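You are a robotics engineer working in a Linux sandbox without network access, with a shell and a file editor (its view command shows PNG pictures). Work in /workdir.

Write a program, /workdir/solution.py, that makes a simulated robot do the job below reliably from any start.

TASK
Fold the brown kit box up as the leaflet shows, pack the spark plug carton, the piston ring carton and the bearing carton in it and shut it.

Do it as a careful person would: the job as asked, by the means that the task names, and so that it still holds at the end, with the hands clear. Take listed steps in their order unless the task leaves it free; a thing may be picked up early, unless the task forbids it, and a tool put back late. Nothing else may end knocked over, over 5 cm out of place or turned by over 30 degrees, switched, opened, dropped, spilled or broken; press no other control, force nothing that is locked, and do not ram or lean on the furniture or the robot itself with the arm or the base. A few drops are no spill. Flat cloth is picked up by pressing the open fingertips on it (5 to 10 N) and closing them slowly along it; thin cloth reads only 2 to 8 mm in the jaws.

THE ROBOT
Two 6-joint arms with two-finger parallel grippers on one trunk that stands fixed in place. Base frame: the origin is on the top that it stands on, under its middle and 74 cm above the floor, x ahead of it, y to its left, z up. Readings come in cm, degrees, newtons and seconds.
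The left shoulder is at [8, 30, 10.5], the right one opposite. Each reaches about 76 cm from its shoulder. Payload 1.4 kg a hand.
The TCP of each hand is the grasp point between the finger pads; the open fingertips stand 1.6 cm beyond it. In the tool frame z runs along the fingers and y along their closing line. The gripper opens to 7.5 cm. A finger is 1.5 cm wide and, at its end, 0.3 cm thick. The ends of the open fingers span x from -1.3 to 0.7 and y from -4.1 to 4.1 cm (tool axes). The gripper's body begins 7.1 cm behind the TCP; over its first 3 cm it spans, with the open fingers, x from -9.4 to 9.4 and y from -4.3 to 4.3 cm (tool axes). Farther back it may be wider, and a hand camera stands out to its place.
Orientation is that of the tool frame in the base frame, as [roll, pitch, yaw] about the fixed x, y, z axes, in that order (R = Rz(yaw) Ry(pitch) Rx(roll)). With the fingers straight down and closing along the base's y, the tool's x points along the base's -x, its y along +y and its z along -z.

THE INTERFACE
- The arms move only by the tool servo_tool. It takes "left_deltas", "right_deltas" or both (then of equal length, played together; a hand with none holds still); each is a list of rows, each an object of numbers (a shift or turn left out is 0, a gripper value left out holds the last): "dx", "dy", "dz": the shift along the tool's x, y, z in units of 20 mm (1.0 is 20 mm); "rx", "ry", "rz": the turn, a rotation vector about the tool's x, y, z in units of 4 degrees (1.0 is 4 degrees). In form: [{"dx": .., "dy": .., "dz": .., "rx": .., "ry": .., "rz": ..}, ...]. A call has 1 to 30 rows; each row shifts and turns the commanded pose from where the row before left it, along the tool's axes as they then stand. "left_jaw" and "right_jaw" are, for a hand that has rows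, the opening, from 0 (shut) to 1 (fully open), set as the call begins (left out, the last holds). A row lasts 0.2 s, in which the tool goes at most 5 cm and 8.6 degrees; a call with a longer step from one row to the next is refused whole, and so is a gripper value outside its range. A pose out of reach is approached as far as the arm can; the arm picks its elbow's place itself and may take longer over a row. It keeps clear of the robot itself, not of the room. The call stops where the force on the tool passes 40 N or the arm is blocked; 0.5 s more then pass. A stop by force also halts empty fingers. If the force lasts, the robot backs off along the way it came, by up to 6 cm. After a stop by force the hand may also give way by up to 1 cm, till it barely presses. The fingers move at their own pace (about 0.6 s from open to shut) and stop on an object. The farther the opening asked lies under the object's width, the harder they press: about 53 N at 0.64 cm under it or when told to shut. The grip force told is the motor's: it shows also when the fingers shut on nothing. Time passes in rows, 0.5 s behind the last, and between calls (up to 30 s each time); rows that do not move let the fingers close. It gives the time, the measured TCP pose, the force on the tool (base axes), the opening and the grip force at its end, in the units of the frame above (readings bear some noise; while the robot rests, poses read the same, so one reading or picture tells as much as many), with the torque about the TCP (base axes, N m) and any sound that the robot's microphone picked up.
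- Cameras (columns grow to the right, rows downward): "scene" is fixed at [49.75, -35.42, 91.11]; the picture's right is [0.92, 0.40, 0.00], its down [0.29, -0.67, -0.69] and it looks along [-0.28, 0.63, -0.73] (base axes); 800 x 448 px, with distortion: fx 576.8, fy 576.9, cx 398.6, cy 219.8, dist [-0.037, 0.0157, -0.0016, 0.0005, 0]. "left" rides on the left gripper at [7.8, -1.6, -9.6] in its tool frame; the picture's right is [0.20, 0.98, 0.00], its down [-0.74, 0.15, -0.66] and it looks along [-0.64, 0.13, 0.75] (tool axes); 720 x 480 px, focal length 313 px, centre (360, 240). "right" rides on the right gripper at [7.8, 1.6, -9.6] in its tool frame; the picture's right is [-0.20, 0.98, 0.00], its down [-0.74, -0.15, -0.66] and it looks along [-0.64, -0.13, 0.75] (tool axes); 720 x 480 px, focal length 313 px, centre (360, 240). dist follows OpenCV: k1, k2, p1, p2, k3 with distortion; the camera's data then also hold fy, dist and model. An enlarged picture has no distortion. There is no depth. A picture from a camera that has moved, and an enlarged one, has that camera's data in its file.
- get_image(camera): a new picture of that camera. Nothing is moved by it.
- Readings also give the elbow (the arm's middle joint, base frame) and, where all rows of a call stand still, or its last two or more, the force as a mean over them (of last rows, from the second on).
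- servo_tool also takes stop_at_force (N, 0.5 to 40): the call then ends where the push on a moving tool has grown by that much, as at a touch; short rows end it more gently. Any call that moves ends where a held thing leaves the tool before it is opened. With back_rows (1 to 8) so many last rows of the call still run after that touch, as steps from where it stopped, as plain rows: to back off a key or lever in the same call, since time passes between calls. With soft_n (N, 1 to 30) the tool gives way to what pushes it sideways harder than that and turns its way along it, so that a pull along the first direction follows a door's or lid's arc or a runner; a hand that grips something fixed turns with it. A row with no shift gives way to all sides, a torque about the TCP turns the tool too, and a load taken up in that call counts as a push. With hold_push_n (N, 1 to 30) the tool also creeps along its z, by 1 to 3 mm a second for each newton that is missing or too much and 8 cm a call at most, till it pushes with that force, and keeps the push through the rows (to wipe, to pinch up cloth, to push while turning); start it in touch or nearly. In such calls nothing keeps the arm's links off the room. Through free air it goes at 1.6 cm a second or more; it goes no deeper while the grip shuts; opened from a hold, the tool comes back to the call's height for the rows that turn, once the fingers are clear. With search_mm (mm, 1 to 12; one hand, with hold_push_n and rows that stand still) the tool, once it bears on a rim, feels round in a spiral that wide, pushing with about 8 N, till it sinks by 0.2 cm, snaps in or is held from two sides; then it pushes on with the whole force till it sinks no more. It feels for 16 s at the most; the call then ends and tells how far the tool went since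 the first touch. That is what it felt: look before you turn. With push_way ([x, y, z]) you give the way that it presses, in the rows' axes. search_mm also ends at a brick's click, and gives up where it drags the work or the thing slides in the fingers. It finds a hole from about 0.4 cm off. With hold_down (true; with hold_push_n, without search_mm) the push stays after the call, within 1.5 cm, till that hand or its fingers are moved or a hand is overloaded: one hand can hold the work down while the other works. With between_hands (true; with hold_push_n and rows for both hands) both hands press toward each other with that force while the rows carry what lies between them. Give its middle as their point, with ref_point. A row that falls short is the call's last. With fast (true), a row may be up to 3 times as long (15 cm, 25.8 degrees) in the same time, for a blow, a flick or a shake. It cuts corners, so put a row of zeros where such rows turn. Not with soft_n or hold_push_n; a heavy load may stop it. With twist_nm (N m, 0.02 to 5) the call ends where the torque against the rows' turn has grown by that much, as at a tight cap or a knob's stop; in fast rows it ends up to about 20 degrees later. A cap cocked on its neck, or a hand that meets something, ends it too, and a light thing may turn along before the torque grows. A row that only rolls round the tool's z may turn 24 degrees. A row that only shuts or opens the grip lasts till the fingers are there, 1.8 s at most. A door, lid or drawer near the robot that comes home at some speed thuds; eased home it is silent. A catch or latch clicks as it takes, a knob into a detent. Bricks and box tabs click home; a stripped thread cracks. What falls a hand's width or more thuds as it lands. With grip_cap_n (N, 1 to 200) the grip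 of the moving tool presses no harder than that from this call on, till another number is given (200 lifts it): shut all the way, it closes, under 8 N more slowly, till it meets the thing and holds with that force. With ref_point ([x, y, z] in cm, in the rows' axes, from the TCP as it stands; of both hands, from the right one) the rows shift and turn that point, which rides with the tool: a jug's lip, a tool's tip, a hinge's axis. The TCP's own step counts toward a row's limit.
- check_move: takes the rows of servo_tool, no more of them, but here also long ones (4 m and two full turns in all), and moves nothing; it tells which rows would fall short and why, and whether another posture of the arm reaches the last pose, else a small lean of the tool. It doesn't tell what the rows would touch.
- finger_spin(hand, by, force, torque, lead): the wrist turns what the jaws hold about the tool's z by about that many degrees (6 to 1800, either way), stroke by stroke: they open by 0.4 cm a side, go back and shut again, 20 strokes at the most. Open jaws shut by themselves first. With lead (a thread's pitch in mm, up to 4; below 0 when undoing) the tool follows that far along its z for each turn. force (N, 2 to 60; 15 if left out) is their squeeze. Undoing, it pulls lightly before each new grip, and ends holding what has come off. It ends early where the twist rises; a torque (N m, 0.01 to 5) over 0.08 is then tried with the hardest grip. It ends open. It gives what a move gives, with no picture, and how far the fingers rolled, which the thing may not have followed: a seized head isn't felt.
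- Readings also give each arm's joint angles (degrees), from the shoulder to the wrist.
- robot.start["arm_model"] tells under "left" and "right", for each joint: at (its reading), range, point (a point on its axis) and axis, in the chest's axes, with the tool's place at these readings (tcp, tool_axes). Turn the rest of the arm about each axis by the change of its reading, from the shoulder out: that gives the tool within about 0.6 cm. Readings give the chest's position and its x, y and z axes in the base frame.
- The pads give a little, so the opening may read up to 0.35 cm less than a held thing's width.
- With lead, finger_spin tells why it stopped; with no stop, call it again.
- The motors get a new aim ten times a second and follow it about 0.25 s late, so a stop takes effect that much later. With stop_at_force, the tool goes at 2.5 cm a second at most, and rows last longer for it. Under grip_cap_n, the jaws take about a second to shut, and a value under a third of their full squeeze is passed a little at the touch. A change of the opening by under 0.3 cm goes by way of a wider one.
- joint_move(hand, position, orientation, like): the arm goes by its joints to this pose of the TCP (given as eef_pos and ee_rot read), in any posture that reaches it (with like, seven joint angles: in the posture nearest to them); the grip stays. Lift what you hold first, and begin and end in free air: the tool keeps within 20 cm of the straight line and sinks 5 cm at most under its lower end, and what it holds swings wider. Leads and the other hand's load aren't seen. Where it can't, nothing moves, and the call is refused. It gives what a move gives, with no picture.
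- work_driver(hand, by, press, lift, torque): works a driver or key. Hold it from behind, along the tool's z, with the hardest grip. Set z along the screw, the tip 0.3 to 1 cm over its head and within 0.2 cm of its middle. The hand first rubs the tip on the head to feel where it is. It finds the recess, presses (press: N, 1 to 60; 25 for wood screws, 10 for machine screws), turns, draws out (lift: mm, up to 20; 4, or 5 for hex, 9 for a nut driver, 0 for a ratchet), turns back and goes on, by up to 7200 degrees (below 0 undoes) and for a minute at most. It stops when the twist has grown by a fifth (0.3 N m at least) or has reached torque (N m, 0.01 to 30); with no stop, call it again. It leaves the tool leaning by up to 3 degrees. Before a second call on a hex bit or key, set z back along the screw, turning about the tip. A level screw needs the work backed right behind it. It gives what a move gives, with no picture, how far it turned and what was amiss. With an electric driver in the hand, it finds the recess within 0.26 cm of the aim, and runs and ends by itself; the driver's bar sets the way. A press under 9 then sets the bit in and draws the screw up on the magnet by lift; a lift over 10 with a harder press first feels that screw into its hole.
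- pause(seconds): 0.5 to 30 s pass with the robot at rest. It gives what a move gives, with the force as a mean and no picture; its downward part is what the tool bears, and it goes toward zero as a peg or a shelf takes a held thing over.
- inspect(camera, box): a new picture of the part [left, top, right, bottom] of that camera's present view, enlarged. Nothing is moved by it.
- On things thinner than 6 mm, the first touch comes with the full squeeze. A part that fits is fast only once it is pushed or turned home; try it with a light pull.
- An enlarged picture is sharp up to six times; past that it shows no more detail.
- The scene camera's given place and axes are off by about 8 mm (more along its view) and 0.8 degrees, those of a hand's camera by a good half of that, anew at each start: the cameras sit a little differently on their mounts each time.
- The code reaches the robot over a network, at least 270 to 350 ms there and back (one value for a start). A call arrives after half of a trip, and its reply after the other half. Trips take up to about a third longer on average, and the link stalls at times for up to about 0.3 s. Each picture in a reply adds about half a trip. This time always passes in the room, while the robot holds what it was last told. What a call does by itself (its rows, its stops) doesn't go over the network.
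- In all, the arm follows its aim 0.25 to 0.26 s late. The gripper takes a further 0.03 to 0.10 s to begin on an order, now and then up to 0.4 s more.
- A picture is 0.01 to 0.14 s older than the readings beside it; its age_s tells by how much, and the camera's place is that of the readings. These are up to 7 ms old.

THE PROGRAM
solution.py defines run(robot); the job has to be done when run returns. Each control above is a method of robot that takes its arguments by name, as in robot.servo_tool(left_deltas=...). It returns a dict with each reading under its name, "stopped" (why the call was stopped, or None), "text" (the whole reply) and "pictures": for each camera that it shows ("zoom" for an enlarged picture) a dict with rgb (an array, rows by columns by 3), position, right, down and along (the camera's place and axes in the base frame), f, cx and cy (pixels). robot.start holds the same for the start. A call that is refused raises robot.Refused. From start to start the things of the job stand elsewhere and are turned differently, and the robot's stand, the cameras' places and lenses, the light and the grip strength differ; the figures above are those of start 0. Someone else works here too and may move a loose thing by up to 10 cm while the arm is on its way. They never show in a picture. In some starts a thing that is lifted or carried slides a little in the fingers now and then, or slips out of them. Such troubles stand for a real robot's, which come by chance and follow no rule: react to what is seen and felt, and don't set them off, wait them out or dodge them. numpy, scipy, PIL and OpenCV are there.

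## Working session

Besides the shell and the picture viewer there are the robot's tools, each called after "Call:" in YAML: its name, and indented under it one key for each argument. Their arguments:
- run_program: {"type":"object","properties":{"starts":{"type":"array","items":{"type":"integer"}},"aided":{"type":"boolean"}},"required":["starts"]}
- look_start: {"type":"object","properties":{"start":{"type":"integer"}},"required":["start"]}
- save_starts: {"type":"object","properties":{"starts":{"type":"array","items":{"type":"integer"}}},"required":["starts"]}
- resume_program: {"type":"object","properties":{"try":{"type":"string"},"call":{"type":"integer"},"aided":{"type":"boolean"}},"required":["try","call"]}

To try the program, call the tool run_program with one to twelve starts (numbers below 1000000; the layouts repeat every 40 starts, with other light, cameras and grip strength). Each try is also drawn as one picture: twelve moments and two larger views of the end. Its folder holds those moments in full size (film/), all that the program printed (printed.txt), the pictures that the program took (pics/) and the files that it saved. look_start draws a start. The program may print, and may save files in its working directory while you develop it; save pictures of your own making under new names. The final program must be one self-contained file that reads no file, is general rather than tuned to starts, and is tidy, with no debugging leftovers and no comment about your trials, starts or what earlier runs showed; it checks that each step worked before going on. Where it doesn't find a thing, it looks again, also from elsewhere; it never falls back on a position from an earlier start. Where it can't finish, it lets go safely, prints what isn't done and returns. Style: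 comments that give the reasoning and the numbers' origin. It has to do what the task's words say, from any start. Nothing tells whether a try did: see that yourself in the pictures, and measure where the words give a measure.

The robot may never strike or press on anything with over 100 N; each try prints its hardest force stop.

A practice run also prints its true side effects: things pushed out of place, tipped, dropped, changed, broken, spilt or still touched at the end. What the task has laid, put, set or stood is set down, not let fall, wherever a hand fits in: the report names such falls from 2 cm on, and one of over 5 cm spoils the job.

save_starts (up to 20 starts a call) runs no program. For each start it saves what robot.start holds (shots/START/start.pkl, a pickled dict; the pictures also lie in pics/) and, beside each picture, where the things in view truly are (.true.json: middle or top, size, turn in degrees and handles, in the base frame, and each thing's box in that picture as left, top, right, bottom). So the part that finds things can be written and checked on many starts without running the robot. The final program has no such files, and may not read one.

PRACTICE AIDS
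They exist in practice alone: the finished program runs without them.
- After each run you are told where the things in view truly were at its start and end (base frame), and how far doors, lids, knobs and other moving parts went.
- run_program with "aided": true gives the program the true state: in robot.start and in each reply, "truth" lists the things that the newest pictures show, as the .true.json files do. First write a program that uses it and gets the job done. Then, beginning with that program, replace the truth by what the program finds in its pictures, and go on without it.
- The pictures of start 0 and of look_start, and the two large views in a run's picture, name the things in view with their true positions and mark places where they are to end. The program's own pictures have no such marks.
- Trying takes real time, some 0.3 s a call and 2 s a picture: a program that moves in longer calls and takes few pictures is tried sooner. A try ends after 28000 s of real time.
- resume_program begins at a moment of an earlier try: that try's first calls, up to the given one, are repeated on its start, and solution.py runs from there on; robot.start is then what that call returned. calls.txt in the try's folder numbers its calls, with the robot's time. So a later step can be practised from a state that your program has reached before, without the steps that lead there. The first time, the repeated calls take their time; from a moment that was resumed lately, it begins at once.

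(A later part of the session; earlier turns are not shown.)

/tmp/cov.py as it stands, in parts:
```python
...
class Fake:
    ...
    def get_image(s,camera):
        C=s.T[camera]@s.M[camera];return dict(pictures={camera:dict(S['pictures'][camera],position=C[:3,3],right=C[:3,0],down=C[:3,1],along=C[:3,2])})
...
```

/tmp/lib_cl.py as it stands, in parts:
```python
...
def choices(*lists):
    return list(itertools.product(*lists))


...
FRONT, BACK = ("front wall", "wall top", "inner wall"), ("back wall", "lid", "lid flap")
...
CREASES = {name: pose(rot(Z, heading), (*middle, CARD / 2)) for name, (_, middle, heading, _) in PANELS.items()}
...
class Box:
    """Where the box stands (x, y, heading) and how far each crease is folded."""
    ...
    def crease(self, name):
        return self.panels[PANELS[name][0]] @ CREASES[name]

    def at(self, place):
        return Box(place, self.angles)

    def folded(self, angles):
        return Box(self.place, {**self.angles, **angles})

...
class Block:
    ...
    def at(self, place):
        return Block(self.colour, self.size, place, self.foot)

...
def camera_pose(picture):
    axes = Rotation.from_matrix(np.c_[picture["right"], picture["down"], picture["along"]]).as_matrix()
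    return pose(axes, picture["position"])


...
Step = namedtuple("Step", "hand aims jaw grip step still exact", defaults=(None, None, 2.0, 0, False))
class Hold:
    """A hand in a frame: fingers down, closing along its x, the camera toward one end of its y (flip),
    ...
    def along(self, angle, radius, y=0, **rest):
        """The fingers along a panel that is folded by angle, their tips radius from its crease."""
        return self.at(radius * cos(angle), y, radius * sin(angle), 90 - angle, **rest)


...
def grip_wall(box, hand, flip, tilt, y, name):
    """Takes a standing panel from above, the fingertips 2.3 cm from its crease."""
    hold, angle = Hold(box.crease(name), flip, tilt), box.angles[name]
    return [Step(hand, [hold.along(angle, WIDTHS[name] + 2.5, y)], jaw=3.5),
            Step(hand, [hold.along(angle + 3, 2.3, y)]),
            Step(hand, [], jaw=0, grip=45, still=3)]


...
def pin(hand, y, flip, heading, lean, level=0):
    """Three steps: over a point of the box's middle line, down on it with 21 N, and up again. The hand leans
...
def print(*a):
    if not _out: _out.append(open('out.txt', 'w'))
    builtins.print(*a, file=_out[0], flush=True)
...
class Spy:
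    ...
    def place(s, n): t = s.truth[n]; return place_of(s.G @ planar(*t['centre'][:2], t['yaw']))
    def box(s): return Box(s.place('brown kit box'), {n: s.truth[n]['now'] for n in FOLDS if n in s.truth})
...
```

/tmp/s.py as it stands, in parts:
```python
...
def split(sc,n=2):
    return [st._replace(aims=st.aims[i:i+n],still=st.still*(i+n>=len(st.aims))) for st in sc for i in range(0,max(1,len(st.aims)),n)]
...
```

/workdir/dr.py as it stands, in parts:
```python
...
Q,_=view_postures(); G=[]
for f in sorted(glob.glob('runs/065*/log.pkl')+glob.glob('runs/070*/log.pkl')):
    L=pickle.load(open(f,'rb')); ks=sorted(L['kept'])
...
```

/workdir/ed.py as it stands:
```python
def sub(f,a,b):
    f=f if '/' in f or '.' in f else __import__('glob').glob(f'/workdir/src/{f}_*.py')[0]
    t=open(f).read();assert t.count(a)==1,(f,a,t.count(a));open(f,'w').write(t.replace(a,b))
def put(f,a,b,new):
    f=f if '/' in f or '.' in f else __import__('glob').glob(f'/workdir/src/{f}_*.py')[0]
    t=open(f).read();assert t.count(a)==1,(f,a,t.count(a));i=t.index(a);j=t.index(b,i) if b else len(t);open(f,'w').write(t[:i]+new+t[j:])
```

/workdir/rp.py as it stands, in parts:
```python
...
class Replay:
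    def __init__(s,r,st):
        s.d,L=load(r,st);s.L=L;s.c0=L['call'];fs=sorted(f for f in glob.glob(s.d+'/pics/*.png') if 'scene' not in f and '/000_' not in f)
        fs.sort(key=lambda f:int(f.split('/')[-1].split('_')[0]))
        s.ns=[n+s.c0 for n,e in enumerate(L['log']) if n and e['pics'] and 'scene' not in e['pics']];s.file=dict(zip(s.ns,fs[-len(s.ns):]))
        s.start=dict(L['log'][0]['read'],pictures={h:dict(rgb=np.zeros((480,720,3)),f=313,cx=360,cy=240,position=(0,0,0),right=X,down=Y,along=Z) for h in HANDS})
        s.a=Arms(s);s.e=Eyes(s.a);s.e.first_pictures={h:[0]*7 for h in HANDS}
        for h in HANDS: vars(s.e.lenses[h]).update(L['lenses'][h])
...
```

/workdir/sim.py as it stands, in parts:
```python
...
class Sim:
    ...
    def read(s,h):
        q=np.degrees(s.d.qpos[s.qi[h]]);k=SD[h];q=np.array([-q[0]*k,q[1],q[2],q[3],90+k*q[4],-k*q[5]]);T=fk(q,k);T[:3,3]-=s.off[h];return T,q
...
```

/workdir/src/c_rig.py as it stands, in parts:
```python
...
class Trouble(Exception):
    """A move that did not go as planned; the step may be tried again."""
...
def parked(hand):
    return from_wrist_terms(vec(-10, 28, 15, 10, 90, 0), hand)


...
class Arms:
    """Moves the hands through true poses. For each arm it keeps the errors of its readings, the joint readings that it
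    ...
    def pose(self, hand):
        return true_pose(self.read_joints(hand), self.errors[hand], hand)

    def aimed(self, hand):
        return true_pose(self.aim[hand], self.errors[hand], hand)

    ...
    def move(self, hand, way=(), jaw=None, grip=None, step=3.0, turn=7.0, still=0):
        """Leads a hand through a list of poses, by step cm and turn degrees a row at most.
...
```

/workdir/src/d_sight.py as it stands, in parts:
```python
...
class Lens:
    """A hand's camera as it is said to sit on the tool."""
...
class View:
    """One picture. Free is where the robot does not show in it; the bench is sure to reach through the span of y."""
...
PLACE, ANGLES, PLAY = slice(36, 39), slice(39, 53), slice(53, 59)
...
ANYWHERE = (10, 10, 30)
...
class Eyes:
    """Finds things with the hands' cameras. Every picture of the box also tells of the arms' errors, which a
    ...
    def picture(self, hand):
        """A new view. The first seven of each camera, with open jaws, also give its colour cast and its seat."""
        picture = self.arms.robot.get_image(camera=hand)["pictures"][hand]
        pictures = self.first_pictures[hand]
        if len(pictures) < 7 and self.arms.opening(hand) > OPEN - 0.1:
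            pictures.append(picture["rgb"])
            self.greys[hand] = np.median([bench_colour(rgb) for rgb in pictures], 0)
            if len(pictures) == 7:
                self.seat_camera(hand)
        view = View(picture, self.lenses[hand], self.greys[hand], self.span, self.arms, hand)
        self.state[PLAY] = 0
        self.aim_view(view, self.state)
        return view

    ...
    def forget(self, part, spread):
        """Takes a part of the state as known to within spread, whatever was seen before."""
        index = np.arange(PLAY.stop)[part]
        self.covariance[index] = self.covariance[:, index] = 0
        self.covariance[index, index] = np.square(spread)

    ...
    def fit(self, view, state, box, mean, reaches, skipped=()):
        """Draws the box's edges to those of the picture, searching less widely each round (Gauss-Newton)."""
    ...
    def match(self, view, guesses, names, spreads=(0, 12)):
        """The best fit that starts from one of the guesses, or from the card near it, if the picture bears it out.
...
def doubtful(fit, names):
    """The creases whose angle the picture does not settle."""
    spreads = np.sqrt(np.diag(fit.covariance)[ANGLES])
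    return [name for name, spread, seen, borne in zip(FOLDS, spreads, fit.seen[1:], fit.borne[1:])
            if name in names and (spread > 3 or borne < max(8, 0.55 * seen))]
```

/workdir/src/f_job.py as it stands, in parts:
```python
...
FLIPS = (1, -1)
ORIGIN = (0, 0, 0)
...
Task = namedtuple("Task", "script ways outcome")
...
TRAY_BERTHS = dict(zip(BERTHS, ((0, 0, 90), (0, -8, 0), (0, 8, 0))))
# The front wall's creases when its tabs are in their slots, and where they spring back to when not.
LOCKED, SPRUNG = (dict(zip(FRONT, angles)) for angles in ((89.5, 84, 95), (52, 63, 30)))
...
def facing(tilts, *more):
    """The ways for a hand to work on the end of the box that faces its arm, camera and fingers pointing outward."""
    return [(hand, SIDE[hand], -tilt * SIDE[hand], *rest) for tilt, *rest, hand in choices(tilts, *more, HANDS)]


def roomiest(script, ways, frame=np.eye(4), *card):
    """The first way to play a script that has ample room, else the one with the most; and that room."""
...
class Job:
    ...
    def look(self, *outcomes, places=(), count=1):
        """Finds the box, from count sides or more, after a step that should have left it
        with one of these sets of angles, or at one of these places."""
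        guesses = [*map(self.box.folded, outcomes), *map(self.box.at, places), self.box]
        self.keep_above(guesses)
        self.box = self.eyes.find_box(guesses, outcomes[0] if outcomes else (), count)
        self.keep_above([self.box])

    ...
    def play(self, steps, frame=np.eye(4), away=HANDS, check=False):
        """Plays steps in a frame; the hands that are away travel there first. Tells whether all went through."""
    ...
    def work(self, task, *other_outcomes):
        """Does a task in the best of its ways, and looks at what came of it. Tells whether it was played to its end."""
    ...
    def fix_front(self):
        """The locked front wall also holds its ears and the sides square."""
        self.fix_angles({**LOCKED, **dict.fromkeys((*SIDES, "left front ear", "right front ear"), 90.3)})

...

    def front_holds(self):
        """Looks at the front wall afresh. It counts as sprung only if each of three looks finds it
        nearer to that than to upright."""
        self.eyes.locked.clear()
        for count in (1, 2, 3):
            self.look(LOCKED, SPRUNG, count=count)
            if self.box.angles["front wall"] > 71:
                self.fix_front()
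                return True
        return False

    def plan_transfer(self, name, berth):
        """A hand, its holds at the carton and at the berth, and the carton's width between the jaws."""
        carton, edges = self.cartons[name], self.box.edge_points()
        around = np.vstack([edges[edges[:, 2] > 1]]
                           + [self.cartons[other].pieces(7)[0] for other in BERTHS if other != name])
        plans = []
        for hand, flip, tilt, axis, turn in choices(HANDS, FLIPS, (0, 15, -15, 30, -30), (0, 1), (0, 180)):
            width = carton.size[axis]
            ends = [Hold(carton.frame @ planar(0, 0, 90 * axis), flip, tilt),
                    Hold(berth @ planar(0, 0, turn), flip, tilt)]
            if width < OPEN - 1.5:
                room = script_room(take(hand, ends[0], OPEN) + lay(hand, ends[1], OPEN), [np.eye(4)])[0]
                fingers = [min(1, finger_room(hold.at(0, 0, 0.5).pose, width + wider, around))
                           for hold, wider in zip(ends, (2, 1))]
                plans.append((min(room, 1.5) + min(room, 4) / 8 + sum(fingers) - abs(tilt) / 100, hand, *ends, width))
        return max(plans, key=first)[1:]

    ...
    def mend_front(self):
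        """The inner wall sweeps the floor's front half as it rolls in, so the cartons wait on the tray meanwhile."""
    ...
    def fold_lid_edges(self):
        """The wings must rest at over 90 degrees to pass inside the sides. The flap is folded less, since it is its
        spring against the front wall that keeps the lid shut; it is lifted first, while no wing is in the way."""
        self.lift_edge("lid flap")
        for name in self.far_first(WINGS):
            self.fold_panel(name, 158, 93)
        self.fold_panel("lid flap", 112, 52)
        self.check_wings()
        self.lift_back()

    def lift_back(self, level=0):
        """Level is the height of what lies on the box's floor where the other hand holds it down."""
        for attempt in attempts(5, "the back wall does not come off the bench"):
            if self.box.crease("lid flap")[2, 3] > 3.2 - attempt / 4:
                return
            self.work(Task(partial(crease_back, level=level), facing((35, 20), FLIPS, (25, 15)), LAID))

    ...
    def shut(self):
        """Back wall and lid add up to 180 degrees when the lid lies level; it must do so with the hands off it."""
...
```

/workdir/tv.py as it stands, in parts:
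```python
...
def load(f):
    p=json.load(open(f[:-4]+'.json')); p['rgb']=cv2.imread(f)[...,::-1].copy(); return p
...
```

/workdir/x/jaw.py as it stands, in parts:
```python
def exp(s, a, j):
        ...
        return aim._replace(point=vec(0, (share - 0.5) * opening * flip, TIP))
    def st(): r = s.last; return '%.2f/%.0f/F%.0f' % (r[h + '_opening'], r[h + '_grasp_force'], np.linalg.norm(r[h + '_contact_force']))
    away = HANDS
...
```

```bash
cd /workdir && cat > fp.py <<'E'
import sys,pickle,glob,json,types,cv2
exec(''.join(open(f).read() for f in sorted(glob.glob('src/[a-g]_*.py'))))
for d in sys.argv[1:]:
    L=pickle.load(open(d+'/log.pkl','rb')); out=[]
    recs=[r for r in L['looks'] if r['guesses'][0][1]['front wall']>85 and r['guesses'][0][1]['lid flap']>40 and all(g[1]['back wall']<40 for g in r['guesses']) and r['fit']][-5:]
    for r in recs:
        e=Eyes.__new__(Eyes); e.state,e.covariance,e.locked=r['state'].copy(),r['cov'].copy(),{}
        h=r['hand']; lens=Lens.__new__(Lens); vars(lens).update(L['lenses'][h])
        a=Arms(types.SimpleNamespace(start=r['read'])); a.shut[h]=r['read'][h+'_grasp_force']>5
        k=[i for i,x in enumerate(L['log']) if x['name']=='get_image'].index(r['n']); f=[x for x in sorted(glob.glob(d+'/pics/*.png'),key=lambda x:int(x.split('/')[-1].split('_')[0])) if not x.split('/')[-1].startswith('000')][k]
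        v=View(dict(rgb=cv2.imread(f)[...,::-1]),lens,r['grey'],(-38,38),a,h); e.forget(PLACE,ANYWHERE)
        b=Box(*r['fit'][:2]); fit=e.match(v,[b.folded(LOCKED),b.folded(SPRUNG),b],list(FRONT))
        out.append('%.0f%s'%(fit.box.angles['front wall'],'?'*('front wall' in doubtful(fit,FRONT))+'.'*len(doubtful(fit,FRONT))) if fit else '-')
    print(d,*out,flush=True)
E
grep -n "class View" -A22 src/d_sight.py
(OMP_NUM_THREADS=1 python3 fp.py runs/065_start* runs/062_start* > fp1.txt 2>&1 &) ; (OMP_NUM_THREADS=1 python3 fp.py runs/060_start* runs/058_start* > fp2.txt 2>&1 &)
K=$(python3 -c "
import pickle,base64
L=pickle.load(open('runs/070_start236/log.pkl','rb')); print(base64.b64encode(pickle.dumps(L['kept'][max(L['kept'])])).decode())")
./mk "kept='$K',call=700,first=9,last=9" x3.py && python3 -c "import solution"; sleep 25; cat fp1.txt fp2.txt
```

```text
66:class View:
67-    """One picture. Free is where the robot does not show in it; the bench is sure to reach through the span of y."""
68-
69-    def __init__(self, picture, lens, grey, span, arms, hand):
70-        self.rgb = cv2.GaussianBlur(picture["rgb"].astype(np.float32), (0, 0), 0.8)
71-        self.lens, self.grey, self.span, self.hand = lens, grey, span, hand
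72-        self.reading = joints(camera_pose(picture) @ np.linalg.inv(lens.mount), hand)
73-        self.camera, self.colours = arms.pose(hand) @ lens.mount, {}
74-        self.free = lens.past_gripper(arms.opening(hand), arms.shut[hand])
75-        for arm, balls in ((hand, BALL_LINK < 4), (OTHER[hand], BALL_LINK > 0)):
76-            centres = apply(np.linalg.inv(self.camera), ball_centres(arms.posture(arm), arm)[0, balls])
77-            tangents = np.sqrt(np.maximum((centres ** 2).sum(1) - (BALL_RADIUS[balls] + 0.5) ** 2, 1))
78-            self.free &= cv2.resize(np.uint8((lens.rays() @ centres.T < tangents).all(2)), lens.shape[::-1])
79-        self.free = cv2.erode(self.free, np.ones((9, 9)), borderValue=0)
80-
81-    def pixels(self, points):
82-        return self.lens.pixels((points - self.camera[:3, 3]) @ self.camera[:3, :3])
83-
84-    def short_of(self, way, limit):
85-        """The part of the picture that shows the bench's plane up to a limit in that direction."""
86-        eye = self.camera[:3, 3]
87-        outward = (eye[2] * way + (limit - eye @ way) * Z) @ self.camera[:3, :3]
88-        return cv2.resize(np.uint8(self.lens.rays() @ outward < 0), self.lens.shape[::-1])
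Traceback (most recent call last):
  File "/workdir/fp.py", line 11, in <module>
    v=View(dict(rgb=cv2.imread(f)[...,::-1]),lens,r['grey'],(-38,38),a,h); e.forget(PLACE,ANYWHERE)
  File "<string>", line 675, in __init__
  File "<string>", line 640, in camera_pose
KeyError: 'right'
Traceback (most recent call last):
  File "/workdir/fp.py", line 11, in <module>
    v=View(dict(rgb=cv2.imread(f)[...,::-1]),lens,r['grey'],(-38,38),a,h); e.forget(PLACE,ANYWHERE)
  File "<string>", line 675, in __init__
  File "<string>", line 640, in camera_pose
KeyError: 'right'
```

Call:
resume_program:
  try: "071_start276"
  call: 700
  aided: true

```text
start 276: the program ran to its end; ended at 2100 s after 115 calls; force stops 0; side effects: kit tray was pushed out of place; picture: runs/075_start276/film.png
truly, at the start (base frame, cm): brown kit box middle [22.0, -19.8, 0.2], turned 95.0 degrees; spark plug carton middle [26.0, 17.0, 1.5], turned 6.0 degrees; brown kit box inside top [21.8, -19.9, 0.3], turned 95.0 degrees; piston ring carton middle [26.9, 9.2, 1.3], turned 6.0 degrees; bearing carton middle [27.8, 0.9, 1.4], turned 6.0 degrees; brown kit box left front ear middle [32.5, -30.8, 0.2], turned to -0.0 degrees (shut 90.0, open 0.0); brown kit box inner wall middle [37.5, -18.5, 0.2], turned to -0.0 degrees (shut 90.0, open 0.0); brown kit box wall top middle [34.5, -18.8, 0.2], turned to -0.0 degrees (shut 90.0, open 0.0); brown kit box front wall middle [31.6, -19.0, 0.2], turned to -0.0 degrees (shut 90.0, open 0.0); brown kit box left side middle [23.0, -31.6, 0.2], turned to -0.0 degrees (shut 90.0, open 0.0); spares tray middle [26.9, 8.8, 0.5], turned 6.0 degrees; brown kit box right front ear middle [30.5, -7.3, 0.2], turned to -0.0 degrees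 (shut 90.0, open 0.0); brown kit box left back ear middle [13.6, -32.4, 0.2], turned to 0.0 degrees (shut 90.0, open 0.0); brown kit box right side middle [21.0, -8.1, 0.2], turned to -0.0 degrees (shut 90.0, open 0.0); brown kit box back wall middle [12.5, -20.7, 0.2], turned to -0.0 degrees (shut 90.0, open 0.0); brown kit box right back ear middle [11.5, -8.9, 0.2], turned to 0.0 degrees (shut 90.0, open 0.0)
truly, at the end (base frame, cm): brown kit box middle [28.2, 8.8, 0.2], turned -164.0 degrees; spark plug carton middle [28.5, 5.3, 1.4], turned 16.0 degrees; spares tray middle [29.2, 30.6, 0.5], turned 89.0 degrees; brown kit box wall top middle [26.4, 15.1, 5.4], turned to 93.9 degrees (shut 90.0, open 0.0); brown kit box front wall middle [26.3, 15.5, 2.8], turned to 89.5 degrees (shut 90.0, open 0.0); brown kit box lid flap middle [26.6, 14.3, 2.7], turned to 85.1 degrees (shut 90.0, open 0.0); brown kit box left side middle [36.9, 11.3, 2.8], turned to 91.4 degrees (shut 90.0, open 0.0); brown kit box left lid wing middle [36.6, 10.7, 3.2], turned to 92.5 degrees (shut 90.0, open 0.0); brown kit box lid middle [28.3, 8.1, 5.2], turned to 94.7 degrees (shut 90.0, open 0.0); brown kit box left back ear middle [35.9, 4.1, 2.7], turned to 90.1 degrees (shut 90.0, open 0.0); brown kit box right lid wing middle [20.0, 6.0, 3.2], turned to 91.5 degrees (shut 90.0, open 0.0); brown kit box right side middle [19.4, 6.3, 2.8], turned to 91.3 degrees (shut 90.0, open 0.0); brown kit box back wall middle [30.1, 2.0, 2.8], turned to 87.8 degrees (shut 90.0, open 0.0); brown kit box right back ear middle [24.0, 0.8, 2.7], turned to 90.0 degrees (shut 90.0, open 0.0)
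truly, parts that move: brown kit box left front ear turns from 90 (shut) to 0 (open) degrees: -0 at the start, -0 to 89.9 on the way, 89.6 at the end; brown kit box inner wall turns from 90 (shut) to 0 (open) degrees: -0 at the start, -0 to 97.4 on the way, 85.4 at the end; brown kit box wall top turns from 90 (shut) to 0 (open) degrees: -0 at the start, -0 to 94.1 on the way, 93.9 at the end; brown kit box front wall turns from 90 (shut) to 0 (open) degrees: -0 at the start, -0 to 90.3 on the way, 89.5 at the end; brown kit box left side turns from 90 (shut) to 0 (open) degrees: -0 at the start, -0 to 91.5 on the way, 91.4 at the end; brown kit box right front ear turns from 90 (shut) to 0 (open) degrees: -0 at the start, -0 to 89.6 on the way, 89.6 at the end; brown kit box left back ear turns from 90 (shut) to 0 (open) degrees: 0 at the start, 0 to 94.3 on the way, 90.1 at the end; brown kit box right side turns from 90 (shut) to 0 (open) degrees: -0 at the start, -0 to 91.4 on the way, 91.3 at the end
```

```bash
cd /workdir && cp old/final_071.py solution.py; cat fp1.txt fp2.txt; ./ol 75:276
```

```text
Traceback (most recent call last):
  File "/workdir/fp.py", line 11, in <module>
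    v=View(dict(rgb=cv2.imread(f)[...,::-1]),lens,r['grey'],(-38,38),a,h); e.forget(PLACE,ANYWHERE)
  File "<string>", line 675, in __init__
  File "<string>", line 640, in camera_pose
KeyError: 'right'
Traceback (most recent call last):
  File "/workdir/fp.py", line 11, in <module>
    v=View(dict(rgb=cv2.imread(f)[...,::-1]),lens,r['grey'],(-38,38),a,h); e.forget(PLACE,ANYWHERE)
  File "<string>", line 675, in __init__
  File "<string>", line 640, in camera_pose
KeyError: 'right'
[75:276] 727 l80/524 r94/498 l86/513 r87/406 l84/452 r88/391 l91/426 r76/419 [26.3,8.2,-163.6] d[-0.2,-0.1,0.4]; 741 l92/447 r79/419 l87/302 r95/426 l80/510 r91/383 [26.4,8.2,-163.6] d[-0.1,-0.1,0.4]; 748 l83/559?? l82/405?? l89/326?? [26.4,8.4,-163.9] d[-0.1,0.1,0.1] fw=90(90) wt=77(82) iw=96(97); holds True; (-1, -1) 3.6934887361702256; popped [89.5, 82.7, 96.5]; == 9 shut the lid call 755 clock 1912; 758 r89/436 [25.1,11.7,-162] d[0.2,0.1,-0] lid=1(-0) lf=62(63); 758 MB [28,8,-164]; 766 to [28,8,-164]; 768 l82/470 [28,8.2,-165] d[-0.1,0.2,-1]; 768 > crease_back  R -1 35 1 25 3.5; 786 r93/548 [28.1,8.1,-164.3] d[-0,0.1,-0.3] lid=-1(-1) lf=63(64); 786 > shut_lid  R -1 35 -20 2.2; 792 l92/429??? l85/564?? l87/498?? [28,7.9,-164.8] d[-0.1,-0.1,-0.8] fw=90(90) wt=93(83) iw=53(96) WRONG; 803 glance l79/297? [27.9,8.2,-164.8] d[-0.2,-0.2,-0.8] wt=84(94) iw=95(85) bw=90(90) lid=59(58) lf=62(64); 812 r89/499 [28.5,8.5,-164.3] d[0.3,-0.3,-0.3] wt=84(94) iw=95(85) bw=92(88) lid=88(95) lf=47(85) WRONG
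```

```bash
cd /workdir && python3 - <<'E'
from ed import *
sub('fp.py',"dict(rgb=cv2.imread(f)[...,::-1])","dict(json.load(open(f[:-3]+'json')),rgb=cv2.imread(f)[...,::-1])")
sub('fp.py',"[b.folded(LOCKED),b.folded(SPRUNG),b],list(FRONT)","[b.folded(LOCKED),b.folded(SPRUNG),b],['front wall']")
put('f','    def front_holds(self):','    def plan_transfer','''    def front_holds(self):
        """Looks at the front wall afresh; of a locked one only that shows, not the inner wall. It counts as sprung
        only if it is found nearer to that than to upright, from one side and then from two."""
        self.eyes.locked.clear()
        for count in (1, 2):
            self.look({"front wall": LOCKED["front wall"]}, SPRUNG, count=count)
            if self.box.angles["front wall"] > 71:
                self.fix_front()
                return True
        return False

''')
sub('f','''{"front wall": LOCKED["front wall"]}, SPRUNG, count''','''{"front wall": 90}, LOCKED, SPRUNG, count''')
E
cat > x4.py <<'E'
def exp(s, a, j):
    j.box = j.box.at((26.3, 8.2, -163.7)); j.fix_front()
    *down, up = pin('right', 3.6, -1, 90, 42, 2.2); hold = Hold(j.box.at(ORIGIN).crease('left side'), 1, 0)
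    j.play(down, j.box.frame, away=()) if 0 else None
    a.move('left', [pose(place=8 * Z) @ a.aimed('left')])
    def script(f, g, t):
        *down, up = pin('right', 3.6, f, 90, 53, 2.2); hold = Hold(j.box.at(ORIGIN).crease('left side'), g, t)
        return down + grip_wall(j.box.at(ORIGIN), 'left', g, t, -2, 'left side') + [Step('left', [hold.along(x, 2.3, -2, push=(90 - x) / 5 * X) for x in (80, 70, 55)], still=3), Step('left', [hold.along(92, 2.3, -2)]), Step('left', [], jaw=3.5, still=1), Step('left', [hold.along(90, 10, -2)]), up]
    way, room = roomiest(script, choices(FLIPS, FLIPS, (0, 20, -20)), j.box.frame); print(way, room)
    j.play(script(*way), j.box.frame)
    s.get_image(camera='scene')
    print('popped', [s.truth[n]['now'] for n in FRONT])
    if s.truth['front wall']['now'] > 80: raise Trouble('no pop')
    j.pack = lambda n: None; j.check_wings = lambda: None
    if not j.front_holds(): j.mend_front()
    j.step = 99
E
(OMP_NUM_THREADS=1 python3 fp.py runs/065_start* runs/062_start* > fp1.txt 2>&1 &) ; (OMP_NUM_THREADS=1 python3 fp.py runs/060_start* runs/058_start* > fp2.txt 2>&1 &)
K=$(python3 -c "
import pickle,base64
L=pickle.load(open('runs/075_start276/log.pkl','rb')); print(base64.b64encode(pickle.dumps(L['kept'][741])).decode())")
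./mk "kept='$K',call=700,first=9,last=9" x4.py && python3 -c "import solution"; sleep 20; cat fp1.txt fp2.txt
```

```text
runs/065_start169 90. 90?. 90.. 90?. 90..
runs/060_start62 90. 90?. 85.. 90.. 88.
```

Call:
resume_program:
  try: "071_start276"
  call: 700
  aided: true

```text
start 276: the program ran to its end; ended at 1816 s after 20 calls; force stops 0; side effects: kit tray was pushed out of place; picture: runs/076_start276/film.png
truly, at the start (base frame, cm): brown kit box middle [22.0, -19.8, 0.2], turned 95.0 degrees; spark plug carton middle [26.0, 17.0, 1.5], turned 6.0 degrees; brown kit box inside top [21.8, -19.9, 0.3], turned 95.0 degrees; piston ring carton middle [26.9, 9.2, 1.3], turned 6.0 degrees; bearing carton middle [27.8, 0.9, 1.4], turned 6.0 degrees; brown kit box left front ear middle [32.5, -30.8, 0.2], turned to -0.0 degrees (shut 90.0, open 0.0); brown kit box inner wall middle [37.5, -18.5, 0.2], turned to -0.0 degrees (shut 90.0, open 0.0); brown kit box wall top middle [34.5, -18.8, 0.2], turned to -0.0 degrees (shut 90.0, open 0.0); brown kit box front wall middle [31.6, -19.0, 0.2], turned to -0.0 degrees (shut 90.0, open 0.0); brown kit box left side middle [23.0, -31.6, 0.2], turned to -0.0 degrees (shut 90.0, open 0.0); spares tray middle [26.9, 8.8, 0.5], turned 6.0 degrees; brown kit box right front ear middle [30.5, -7.3, 0.2], turned to -0.0 degrees (shut 90.0, open 0.0); brown kit box left back ear middle [13.6, -32.4, 0.2], turned to 0.0 degrees (shut 90.0, open 0.0); brown kit box right side middle [21.0, -8.1, 0.2], turned to -0.0 degrees (shut 90.0, open 0.0); brown kit box back wall middle [12.5, -20.7, 0.2], turned to -0.0 degrees (shut 90.0, open 0.0); brown kit box right back ear middle [11.5, -8.9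, 0.2], turned to 0.0 degrees (shut 90.0, open 0.0)
truly, at the end (base frame, cm): brown kit box middle [27.9, 8.9, 0.2], turned -164.0 degrees; spark plug carton middle [27.7, 5.3, 1.4], turned 16.0 degrees; brown kit box inside top [27.9, 8.7, 0.3], turned -164.0 degrees; piston ring carton middle [30.8, 11.6, 1.2], turned 106.0 degrees; bearing carton middle [24.0, 9.6, 1.3], turned -72.0 degrees; spares tray middle [29.2, 30.6, 0.5], turned 89.0 degrees; brown kit box lid flap middle [34.8, -14.7, 7.5], turned to 63.8 degrees (shut 90.0, open 0.0); brown kit box left front ear middle [32.1, 17.0, 2.9], turned to 89.8 degrees (shut 90.0, open 0.0); brown kit box wall top middle [26.0, 15.2, 5.5], turned to 81.0 degrees (shut 90.0, open 0.0); brown kit box front wall middle [25.9, 15.6, 2.8], turned to 89.5 degrees (shut 90.0, open 0.0); brown kit box inner wall middle [26.1, 14.9, 2.9], turned to 98.1 degrees (shut 90.0, open 0.0); brown kit box left side middle [36.7, 11.5, 2.8], turned to 88.7 degrees (shut 90.0, open 0.0); brown kit box right lid wing middle [24.6, -10.7, 5.6], turned to 91.6 degrees (shut 90.0, open 0.0); brown kit box lid middle [33.0, -8.5, 3.6], turned to -1.6 degrees (shut 90.0, open 0.0); brown kit box left lid wing middle [41.2, -5.8, 5.6], turned to 92.6 degrees (shut 90.0, open 0.0); brown kit box left back ear middle [35.7, 4.6, 2.9], turned to 94.3 degrees (shut 90.0, open 0.0)
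truly, parts that move: brown kit box left front ear turns from 90 (shut) to 0 (open) degrees: -0 at the start, -0 to 90.1 on the way, 89.8 at the end; brown kit box inner wall turns from 90 (shut) to 0 (open) degrees: -0 at the start, -0 to 98.2 on the way, 98.1 at the end; brown kit box wall top turns from 90 (shut) to 0 (open) degrees: -0 at the start, -0 to 81.9 on the way, 81 at the end; brown kit box front wall turns from 90 (shut) to 0 (open) degrees: -0 at the start, -0 to 89.6 on the way, 89.5 at the end; brown kit box left side turns from 90 (shut) to 0 (open) degrees: -0 at the start, -0 to 91.5 on the way, 88.7 at the end; brown kit box right front ear turns from 90 (shut) to 0 (open) degrees: -0 at the start, -0 to -0 on the way, -0 at the end; brown kit box left back ear turns from 90 (shut) to 0 (open) degrees: 0 at the start, 0 to 94.3 on the way, 94.3 at the end; brown kit box right side turns from 90 (shut) to 0 (open) degrees: -0 at the start, -0 to 91.4 on the way, 91.4 at the end
```

```bash
cd /workdir && cp old/final_071.py solution.py; cat fp1.txt fp2.txt; ./ol 76:276
```

```text
runs/065_start169 90. 90?. 90.. 90?. 90..
runs/065_start180 90?.. 87?.. 90 90?.. 89?.
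runs/065_start181 90 87?.. 86.. 90.. 90..
runs/065_start182
runs/065_start183 90. 90. 90. 90 70?..
runs/065_start185 92. 90?. 77?... 90. 94?...
runs/065_start186 87.. 90?. 75?... 89.. 90..
runs/065_start187 101.. 90 90.. 90 90..
runs/065_start189 93.. 91?. 99. 90. 89
runs/065_start190 90. 90?. 89.. 90?. 90..
runs/065_start192 90. 90?. 91?.. 89. 95?...
runs/065_start193 90?... 90 88?... 90.. 89.
runs/062_start129 91?. 90.. 90?. 91.. 89
runs/062_start69 90.. 89?. 90.. 90?. 90..
runs/060_start62 90. 90?. 85.. 90.. 88.
runs/060_start63 90.. 90 90.. 90?. 90..
runs/060_start65 90. 90 89 89 90..
runs/060_start66 90 104?.. 90?.. 89. 90..
runs/060_start67 90.. 90 77?.. 89. 92?..
runs/060_start70 90. 90 90. 89 90?...
runs/060_start73 90. 91 89.. 90.. 90..
runs/060_start74 90. 90?. 90?... 90.. 104?..
runs/060_start76 91 90. 91 88?... 90..
runs/060_start77 90. 89?. 88?... 90?. 90..
runs/060_start79 90.. 90 90.. 89?. 90..
runs/060_start96 90.. 90?. 84?... 90.. 90..
runs/058_start41 90.. 90?. 90?.. 90?. 89..
runs/058_start43 90. 90 90.. 90 92..
[76:276] (-1, 1, -20) 0.319010735977189; popped [89.5, 81.0, 98.1]; TROUBLE no pop
```

```bash
cd /workdir && cat > x5.py <<'E'
def exp(s, a, j):
    j.box = j.box.at((26.3, 8.2, -163.7)); j.fix_front()
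    a.move('left', [pose(place=8 * Z) @ a.aimed('left')])
    def script(f, g, t):
        *down, up = pin('right', 3.6, f, 90, 42, 2.2); hold = Hold(CREASES['front wall'], g, t)
        return down + [Step('left', [hold.at(-0.3, 0, 9)], jaw=3.4), Step('left', [hold.at(-0.3, 0, 1.2)]), Step('left', [], jaw=0, grip=200, still=3),
            Step('left', [hold.at(-0.3, 0, 1.2, x, push=(x / 5, 0, x / 5)) for x in (10, 25, 45)], still=3), Step('left', [], jaw=3.5, still=1), Step('left', [hold.at(5, 0, 8, 45), hold.at(6, 0, 11, 20)]), up]
    way, room = roomiest(script, choices(FLIPS, FLIPS, (0, 10, -10)), j.box.frame); print(way, room)
    j.play(script(*way), j.box.frame)
    s.get_image(camera='scene')
    print('popped', [s.truth[n]['now'] for n in FRONT])
    j.pack = lambda n: None; j.check_wings = lambda: None
    if s.truth['front wall']['now'] > 80:
        j.lock_front = lambda: j.work(Task(roll_front, facing((10, 0, 20)), LOCKED), SPRUNG)
    print('holds', j.front_holds()); j.mend_front()
    j.step = 99
E
K=$(python3 -c "
import pickle,base64
L=pickle.load(open('runs/075_start276/log.pkl','rb')); print(base64.b64encode(pickle.dumps(L['kept'][741])).decode())")
./mk "kept='$K',call=700,first=9,last=9" x5.py && python3 -c "import solution"
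cat > tp.py <<'E'
import sys,pickle,glob,json,types,cv2
exec(''.join(open(f).read() for f in sorted(glob.glob('src/[a-g]_*.py'))))
L=pickle.load(open('runs/075_start276/log.pkl','rb')); K=L['kept'][741]
for n,op in (('766',3),('768',3),('771',0)):
    e=Eyes.__new__(Eyes); e.state,e.covariance,e.locked=K['state'].copy(),K['cov'].astype(float)+1e-6*np.eye(59),{}
    h='left'; lens=Lens.__new__(Lens); vars(lens).update(K['lenses'][h]); f=f'runs/071_start276/pics/{n}_left.png'
    pic=dict(json.load(open(f[:-3]+'json')),rgb=cv2.imread(f)[...,::-1]); T=camera_pose(pic)@np.linalg.inv(lens.mount); rd={}
    for hh,TT in (('left',T),('right',parked('right'))): rd.update({hh+'_eef_pos':TT[:3,3],hh+'_ee_rot':Rotation.from_matrix(TT[:3,:3]).as_euler('xyz',degrees=True),hh+'_opening':op})
    v=View(pic,lens,K['greys'][h],(-38,38),Arms(types.SimpleNamespace(start=rd)),h); e.forget(PLACE,ANYWHERE)
    b=Box((28,6,-164),K['box'][1]); fit=e.match(v,[b.folded(LOCKED),b.folded(SPRUNG),b],['front wall'])
    print(n,fit and (fit.box.place.round(1),[round(fit.box.angles[k]) for k in FRONT],round(fit.borne.sum()/fit.seen.sum(),2),doubtful(fit,['front wall'])))
E
(python3 tp.py > tp.txt 2>&1 &)
```

```text
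(no output)
```

Call:
resume_program:
  try: "071_start276"
  call: 700
  aided: true

```text
start 276: the program ran to its end; ended at 2058 s after 137 calls; force stops 0; side effects: kit tray was pushed out of place; picture: runs/077_start276/film.png
truly, at the start (base frame, cm): brown kit box middle [22.0, -19.8, 0.2], turned 95.0 degrees; spark plug carton middle [26.0, 17.0, 1.5], turned 6.0 degrees; brown kit box inside top [21.8, -19.9, 0.3], turned 95.0 degrees; piston ring carton middle [26.9, 9.2, 1.3], turned 6.0 degrees; bearing carton middle [27.8, 0.9, 1.4], turned 6.0 degrees; brown kit box left front ear middle [32.5, -30.8, 0.2], turned to -0.0 degrees (shut 90.0, open 0.0); brown kit box inner wall middle [37.5, -18.5, 0.2], turned to -0.0 degrees (shut 90.0, open 0.0); brown kit box wall top middle [34.5, -18.8, 0.2], turned to -0.0 degrees (shut 90.0, open 0.0); brown kit box front wall middle [31.6, -19.0, 0.2], turned to -0.0 degrees (shut 90.0, open 0.0); brown kit box left side middle [23.0, -31.6, 0.2], turned to -0.0 degrees (shut 90.0, open 0.0); spares tray middle [26.9, 8.8, 0.5], turned 6.0 degrees; brown kit box right front ear middle [30.5, -7.3, 0.2], turned to -0.0 degrees (shut 90.0, open 0.0); brown kit box left back ear middle [13.6, -32.4, 0.2], turned to 0.0 degrees (shut 90.0, open 0.0); brown kit box right side middle [21.0, -8.1, 0.2], turned to -0.0 degrees (shut 90.0, open 0.0); brown kit box back wall middle [12.5, -20.7, 0.2], turned to -0.0 degrees (shut 90.0, open 0.0); brown kit box right back ear middle [11.5, -8.9, 0.2], turned to 0.0 degrees (shut 90.0, open 0.0)
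truly, at the end (base frame, cm): brown kit box middle [26.3, 9.3, 0.2], turned -165.0 degrees; spark plug carton middle [29.0, 30.3, 1.5], turned 90.0 degrees; brown kit box inside top [26.4, 9.2, 0.3], turned -165.0 degrees; piston ring carton middle [37.4, 30.8, 1.3], turned -91.0 degrees; bearing carton middle [21.3, 30.6, 1.4], turned 0.0 degrees; spares tray middle [29.2, 30.6, 0.5], turned 89.0 degrees; brown kit box wall top middle [24.6, 15.7, 5.4], turned to 91.6 degrees (shut 90.0, open 0.0); brown kit box lid flap middle [33.2, -15.8, 2.2], turned to 63.0 degrees (shut 90.0, open 0.0); brown kit box front wall middle [24.5, 16.0, 2.8], turned to 89.5 degrees (shut 90.0, open 0.0); brown kit box left side middle [35.1, 11.7, 2.8], turned to 91.4 degrees (shut 90.0, open 0.0); brown kit box right lid wing middle [23.0, -11.2, 2.2], turned to 91.4 degrees (shut 90.0, open 0.0); brown kit box lid middle [31.2, -8.7, 0.3], turned to -0.9 degrees (shut 90.0, open 0.0); brown kit box left lid wing middle [39.6, -6.7, 2.2], turned to 92.5 degrees (shut 90.0, open 0.0); brown kit box left back ear middle [34.0, 4.7, 2.7], turned to 91.8 degrees (shut 90.0, open 0.0); brown kit box right side middle [17.6, 6.9, 2.8], turned to 91.4 degrees (shut 90.0, open 0.0); brown kit box right back ear middle [22.1, 1.4, 2.7], turned to 90.7 degrees (shut 90.0, open 0.0)
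truly, parts that move: brown kit box left front ear turns from 90 (shut) to 0 (open) degrees: -0 at the start, -0 to 89.7 on the way, 89.6 at the end; brown kit box inner wall turns from 90 (shut) to 0 (open) degrees: -0 at the start, -0 to 98.5 on the way, 87.7 at the end; brown kit box wall top turns from 90 (shut) to 0 (open) degrees: -0 at the start, -0 to 92.3 on the way, 91.6 at the end; brown kit box front wall turns from 90 (shut) to 0 (open) degrees: -0 at the start, -0 to 90 on the way, 89.5 at the end; brown kit box left side turns from 90 (shut) to 0 (open) degrees: -0 at the start, -0 to 91.5 on the way, 91.4 at the end; brown kit box right front ear turns from 90 (shut) to 0 (open) degrees: -0 at the start, -0 to 89.6 on the way, 89.6 at the end; brown kit box left back ear turns from 90 (shut) to 0 (open) degrees: 0 at the start, 0 to 94.3 on the way, 91.8 at the end; brown kit box right side turns from 90 (shut) to 0 (open) degrees: -0 at the start, -0 to 91.5 on the way, 91.4 at the end
```

```bash
cd /workdir && cp old/final_071.py solution.py; cat tp.txt; tail -n +15 fp1.txt fp2.txt; ./ol 77:276
```

```text
766 (array([  27.5,    8.1, -165.4]), [53, 65, 31], np.float64(0.8), ['front wall'])
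768 (array([  27.3,    7.7, -164.6]), [51, 63, 30], np.float64(0.86), ['front wall'])
771 (array([  27.4,    8. , -165.2]), [55, 64, 31], np.float64(0.85), ['front wall'])
==> fp1.txt <==
runs/062_start72 91.. 90?.. 90. 99?.. 94?...
runs/062_start80 89.. 89?. 81?.. 90.. 90..
runs/062_start87 87?. 90 86?.. 90.. 90..
runs/062_start95

==> fp2.txt <==
runs/058_start45 91?.. 90?. 86.. 90.. 89
runs/058_start48 83.. 90 93. 90 90.
runs/058_start50 91?.. 90 87.. 90.. 90..
runs/058_start52 90.. 90?. 89.. 90?. 90..
runs/058_start53 92?. 91 90.. 88?.. 89..
runs/058_start56
runs/058_start57 90.. 89 89.. 89 90..
runs/058_start58 90?. 93 90?.. 90.. 90..
runs/058_start60 90.. 90 39?... 90.. 90..
runs/058_start61 90. 92 87?.. 90. 90..
[77:276] (-1, 1, 0) 2.9799673073877866; !712 ['row 4 L: the held thing L the tool']; popped [89.5, 91.0, 88.2]; 724 r79/382? r77/485 [25.3,11,-161.1] d[-0.3,0.4,-0.1] fw=92(90) wt=84(91) iw=95(88) bw=16(1) WRONG; holds True; The front wall has sprung open and must be locked again.; 727 black [29.4,30.8,90] d[0.2,0.1,1]; 730 green [20.8,12.8,-74] d[-0.1,0,-2]; 733 green [20.8,12.9,-70.5] d[-0.1,0.1,1.5]; 739 green [20.7,12.9,-69.5] d[-0.3,0.1,2.5]; 756 green [21.3,30.6,1.5] d[0.1,0,1.5]; 759 blue [29.2,13.8,41.5] d[-0.2,-0.4,3.5]; 762 blue [29,14.4,35.5] d[-0.4,0.3,-2.5]; 779 blue [37.9,31,87] d[0.5,0.2,-2]; 782 yellow [25.8,7.4,22] d[-0.4,0,2] z 1.4 90; 788 yellow [26.3,7.4,19] d[0.2,0,-1] z 1.4 90; 805 yellow [29.4,30.5,90] d[0.4,0.2,0] z 1.5 90; 807 l86/505 [25.4,11.9,-159.4] d[-0.3,0.1,-0.4] fw=90(90) wt=81(91) iw=96(88) bw=20(1) lf=68(63) WRONG; 807 MB [26,10,-164]; 815 to [26,10,-164]; 817 l76/468 [26.1,9.3,-164.9] d[-0.2,0,0.1] wt=84(91) iw=95(88) bw=18(1) lf=68(63) WRONG; 817 > roll_front  L 1 -10 4.7; 835 l72/332? l80/424 [26.4,9.4,-164.2] d[0.1,0.1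,0.8] fw=90(90) wt=93(92) iw=95(88) bw=20(1) lf=68(63) WRONG
```

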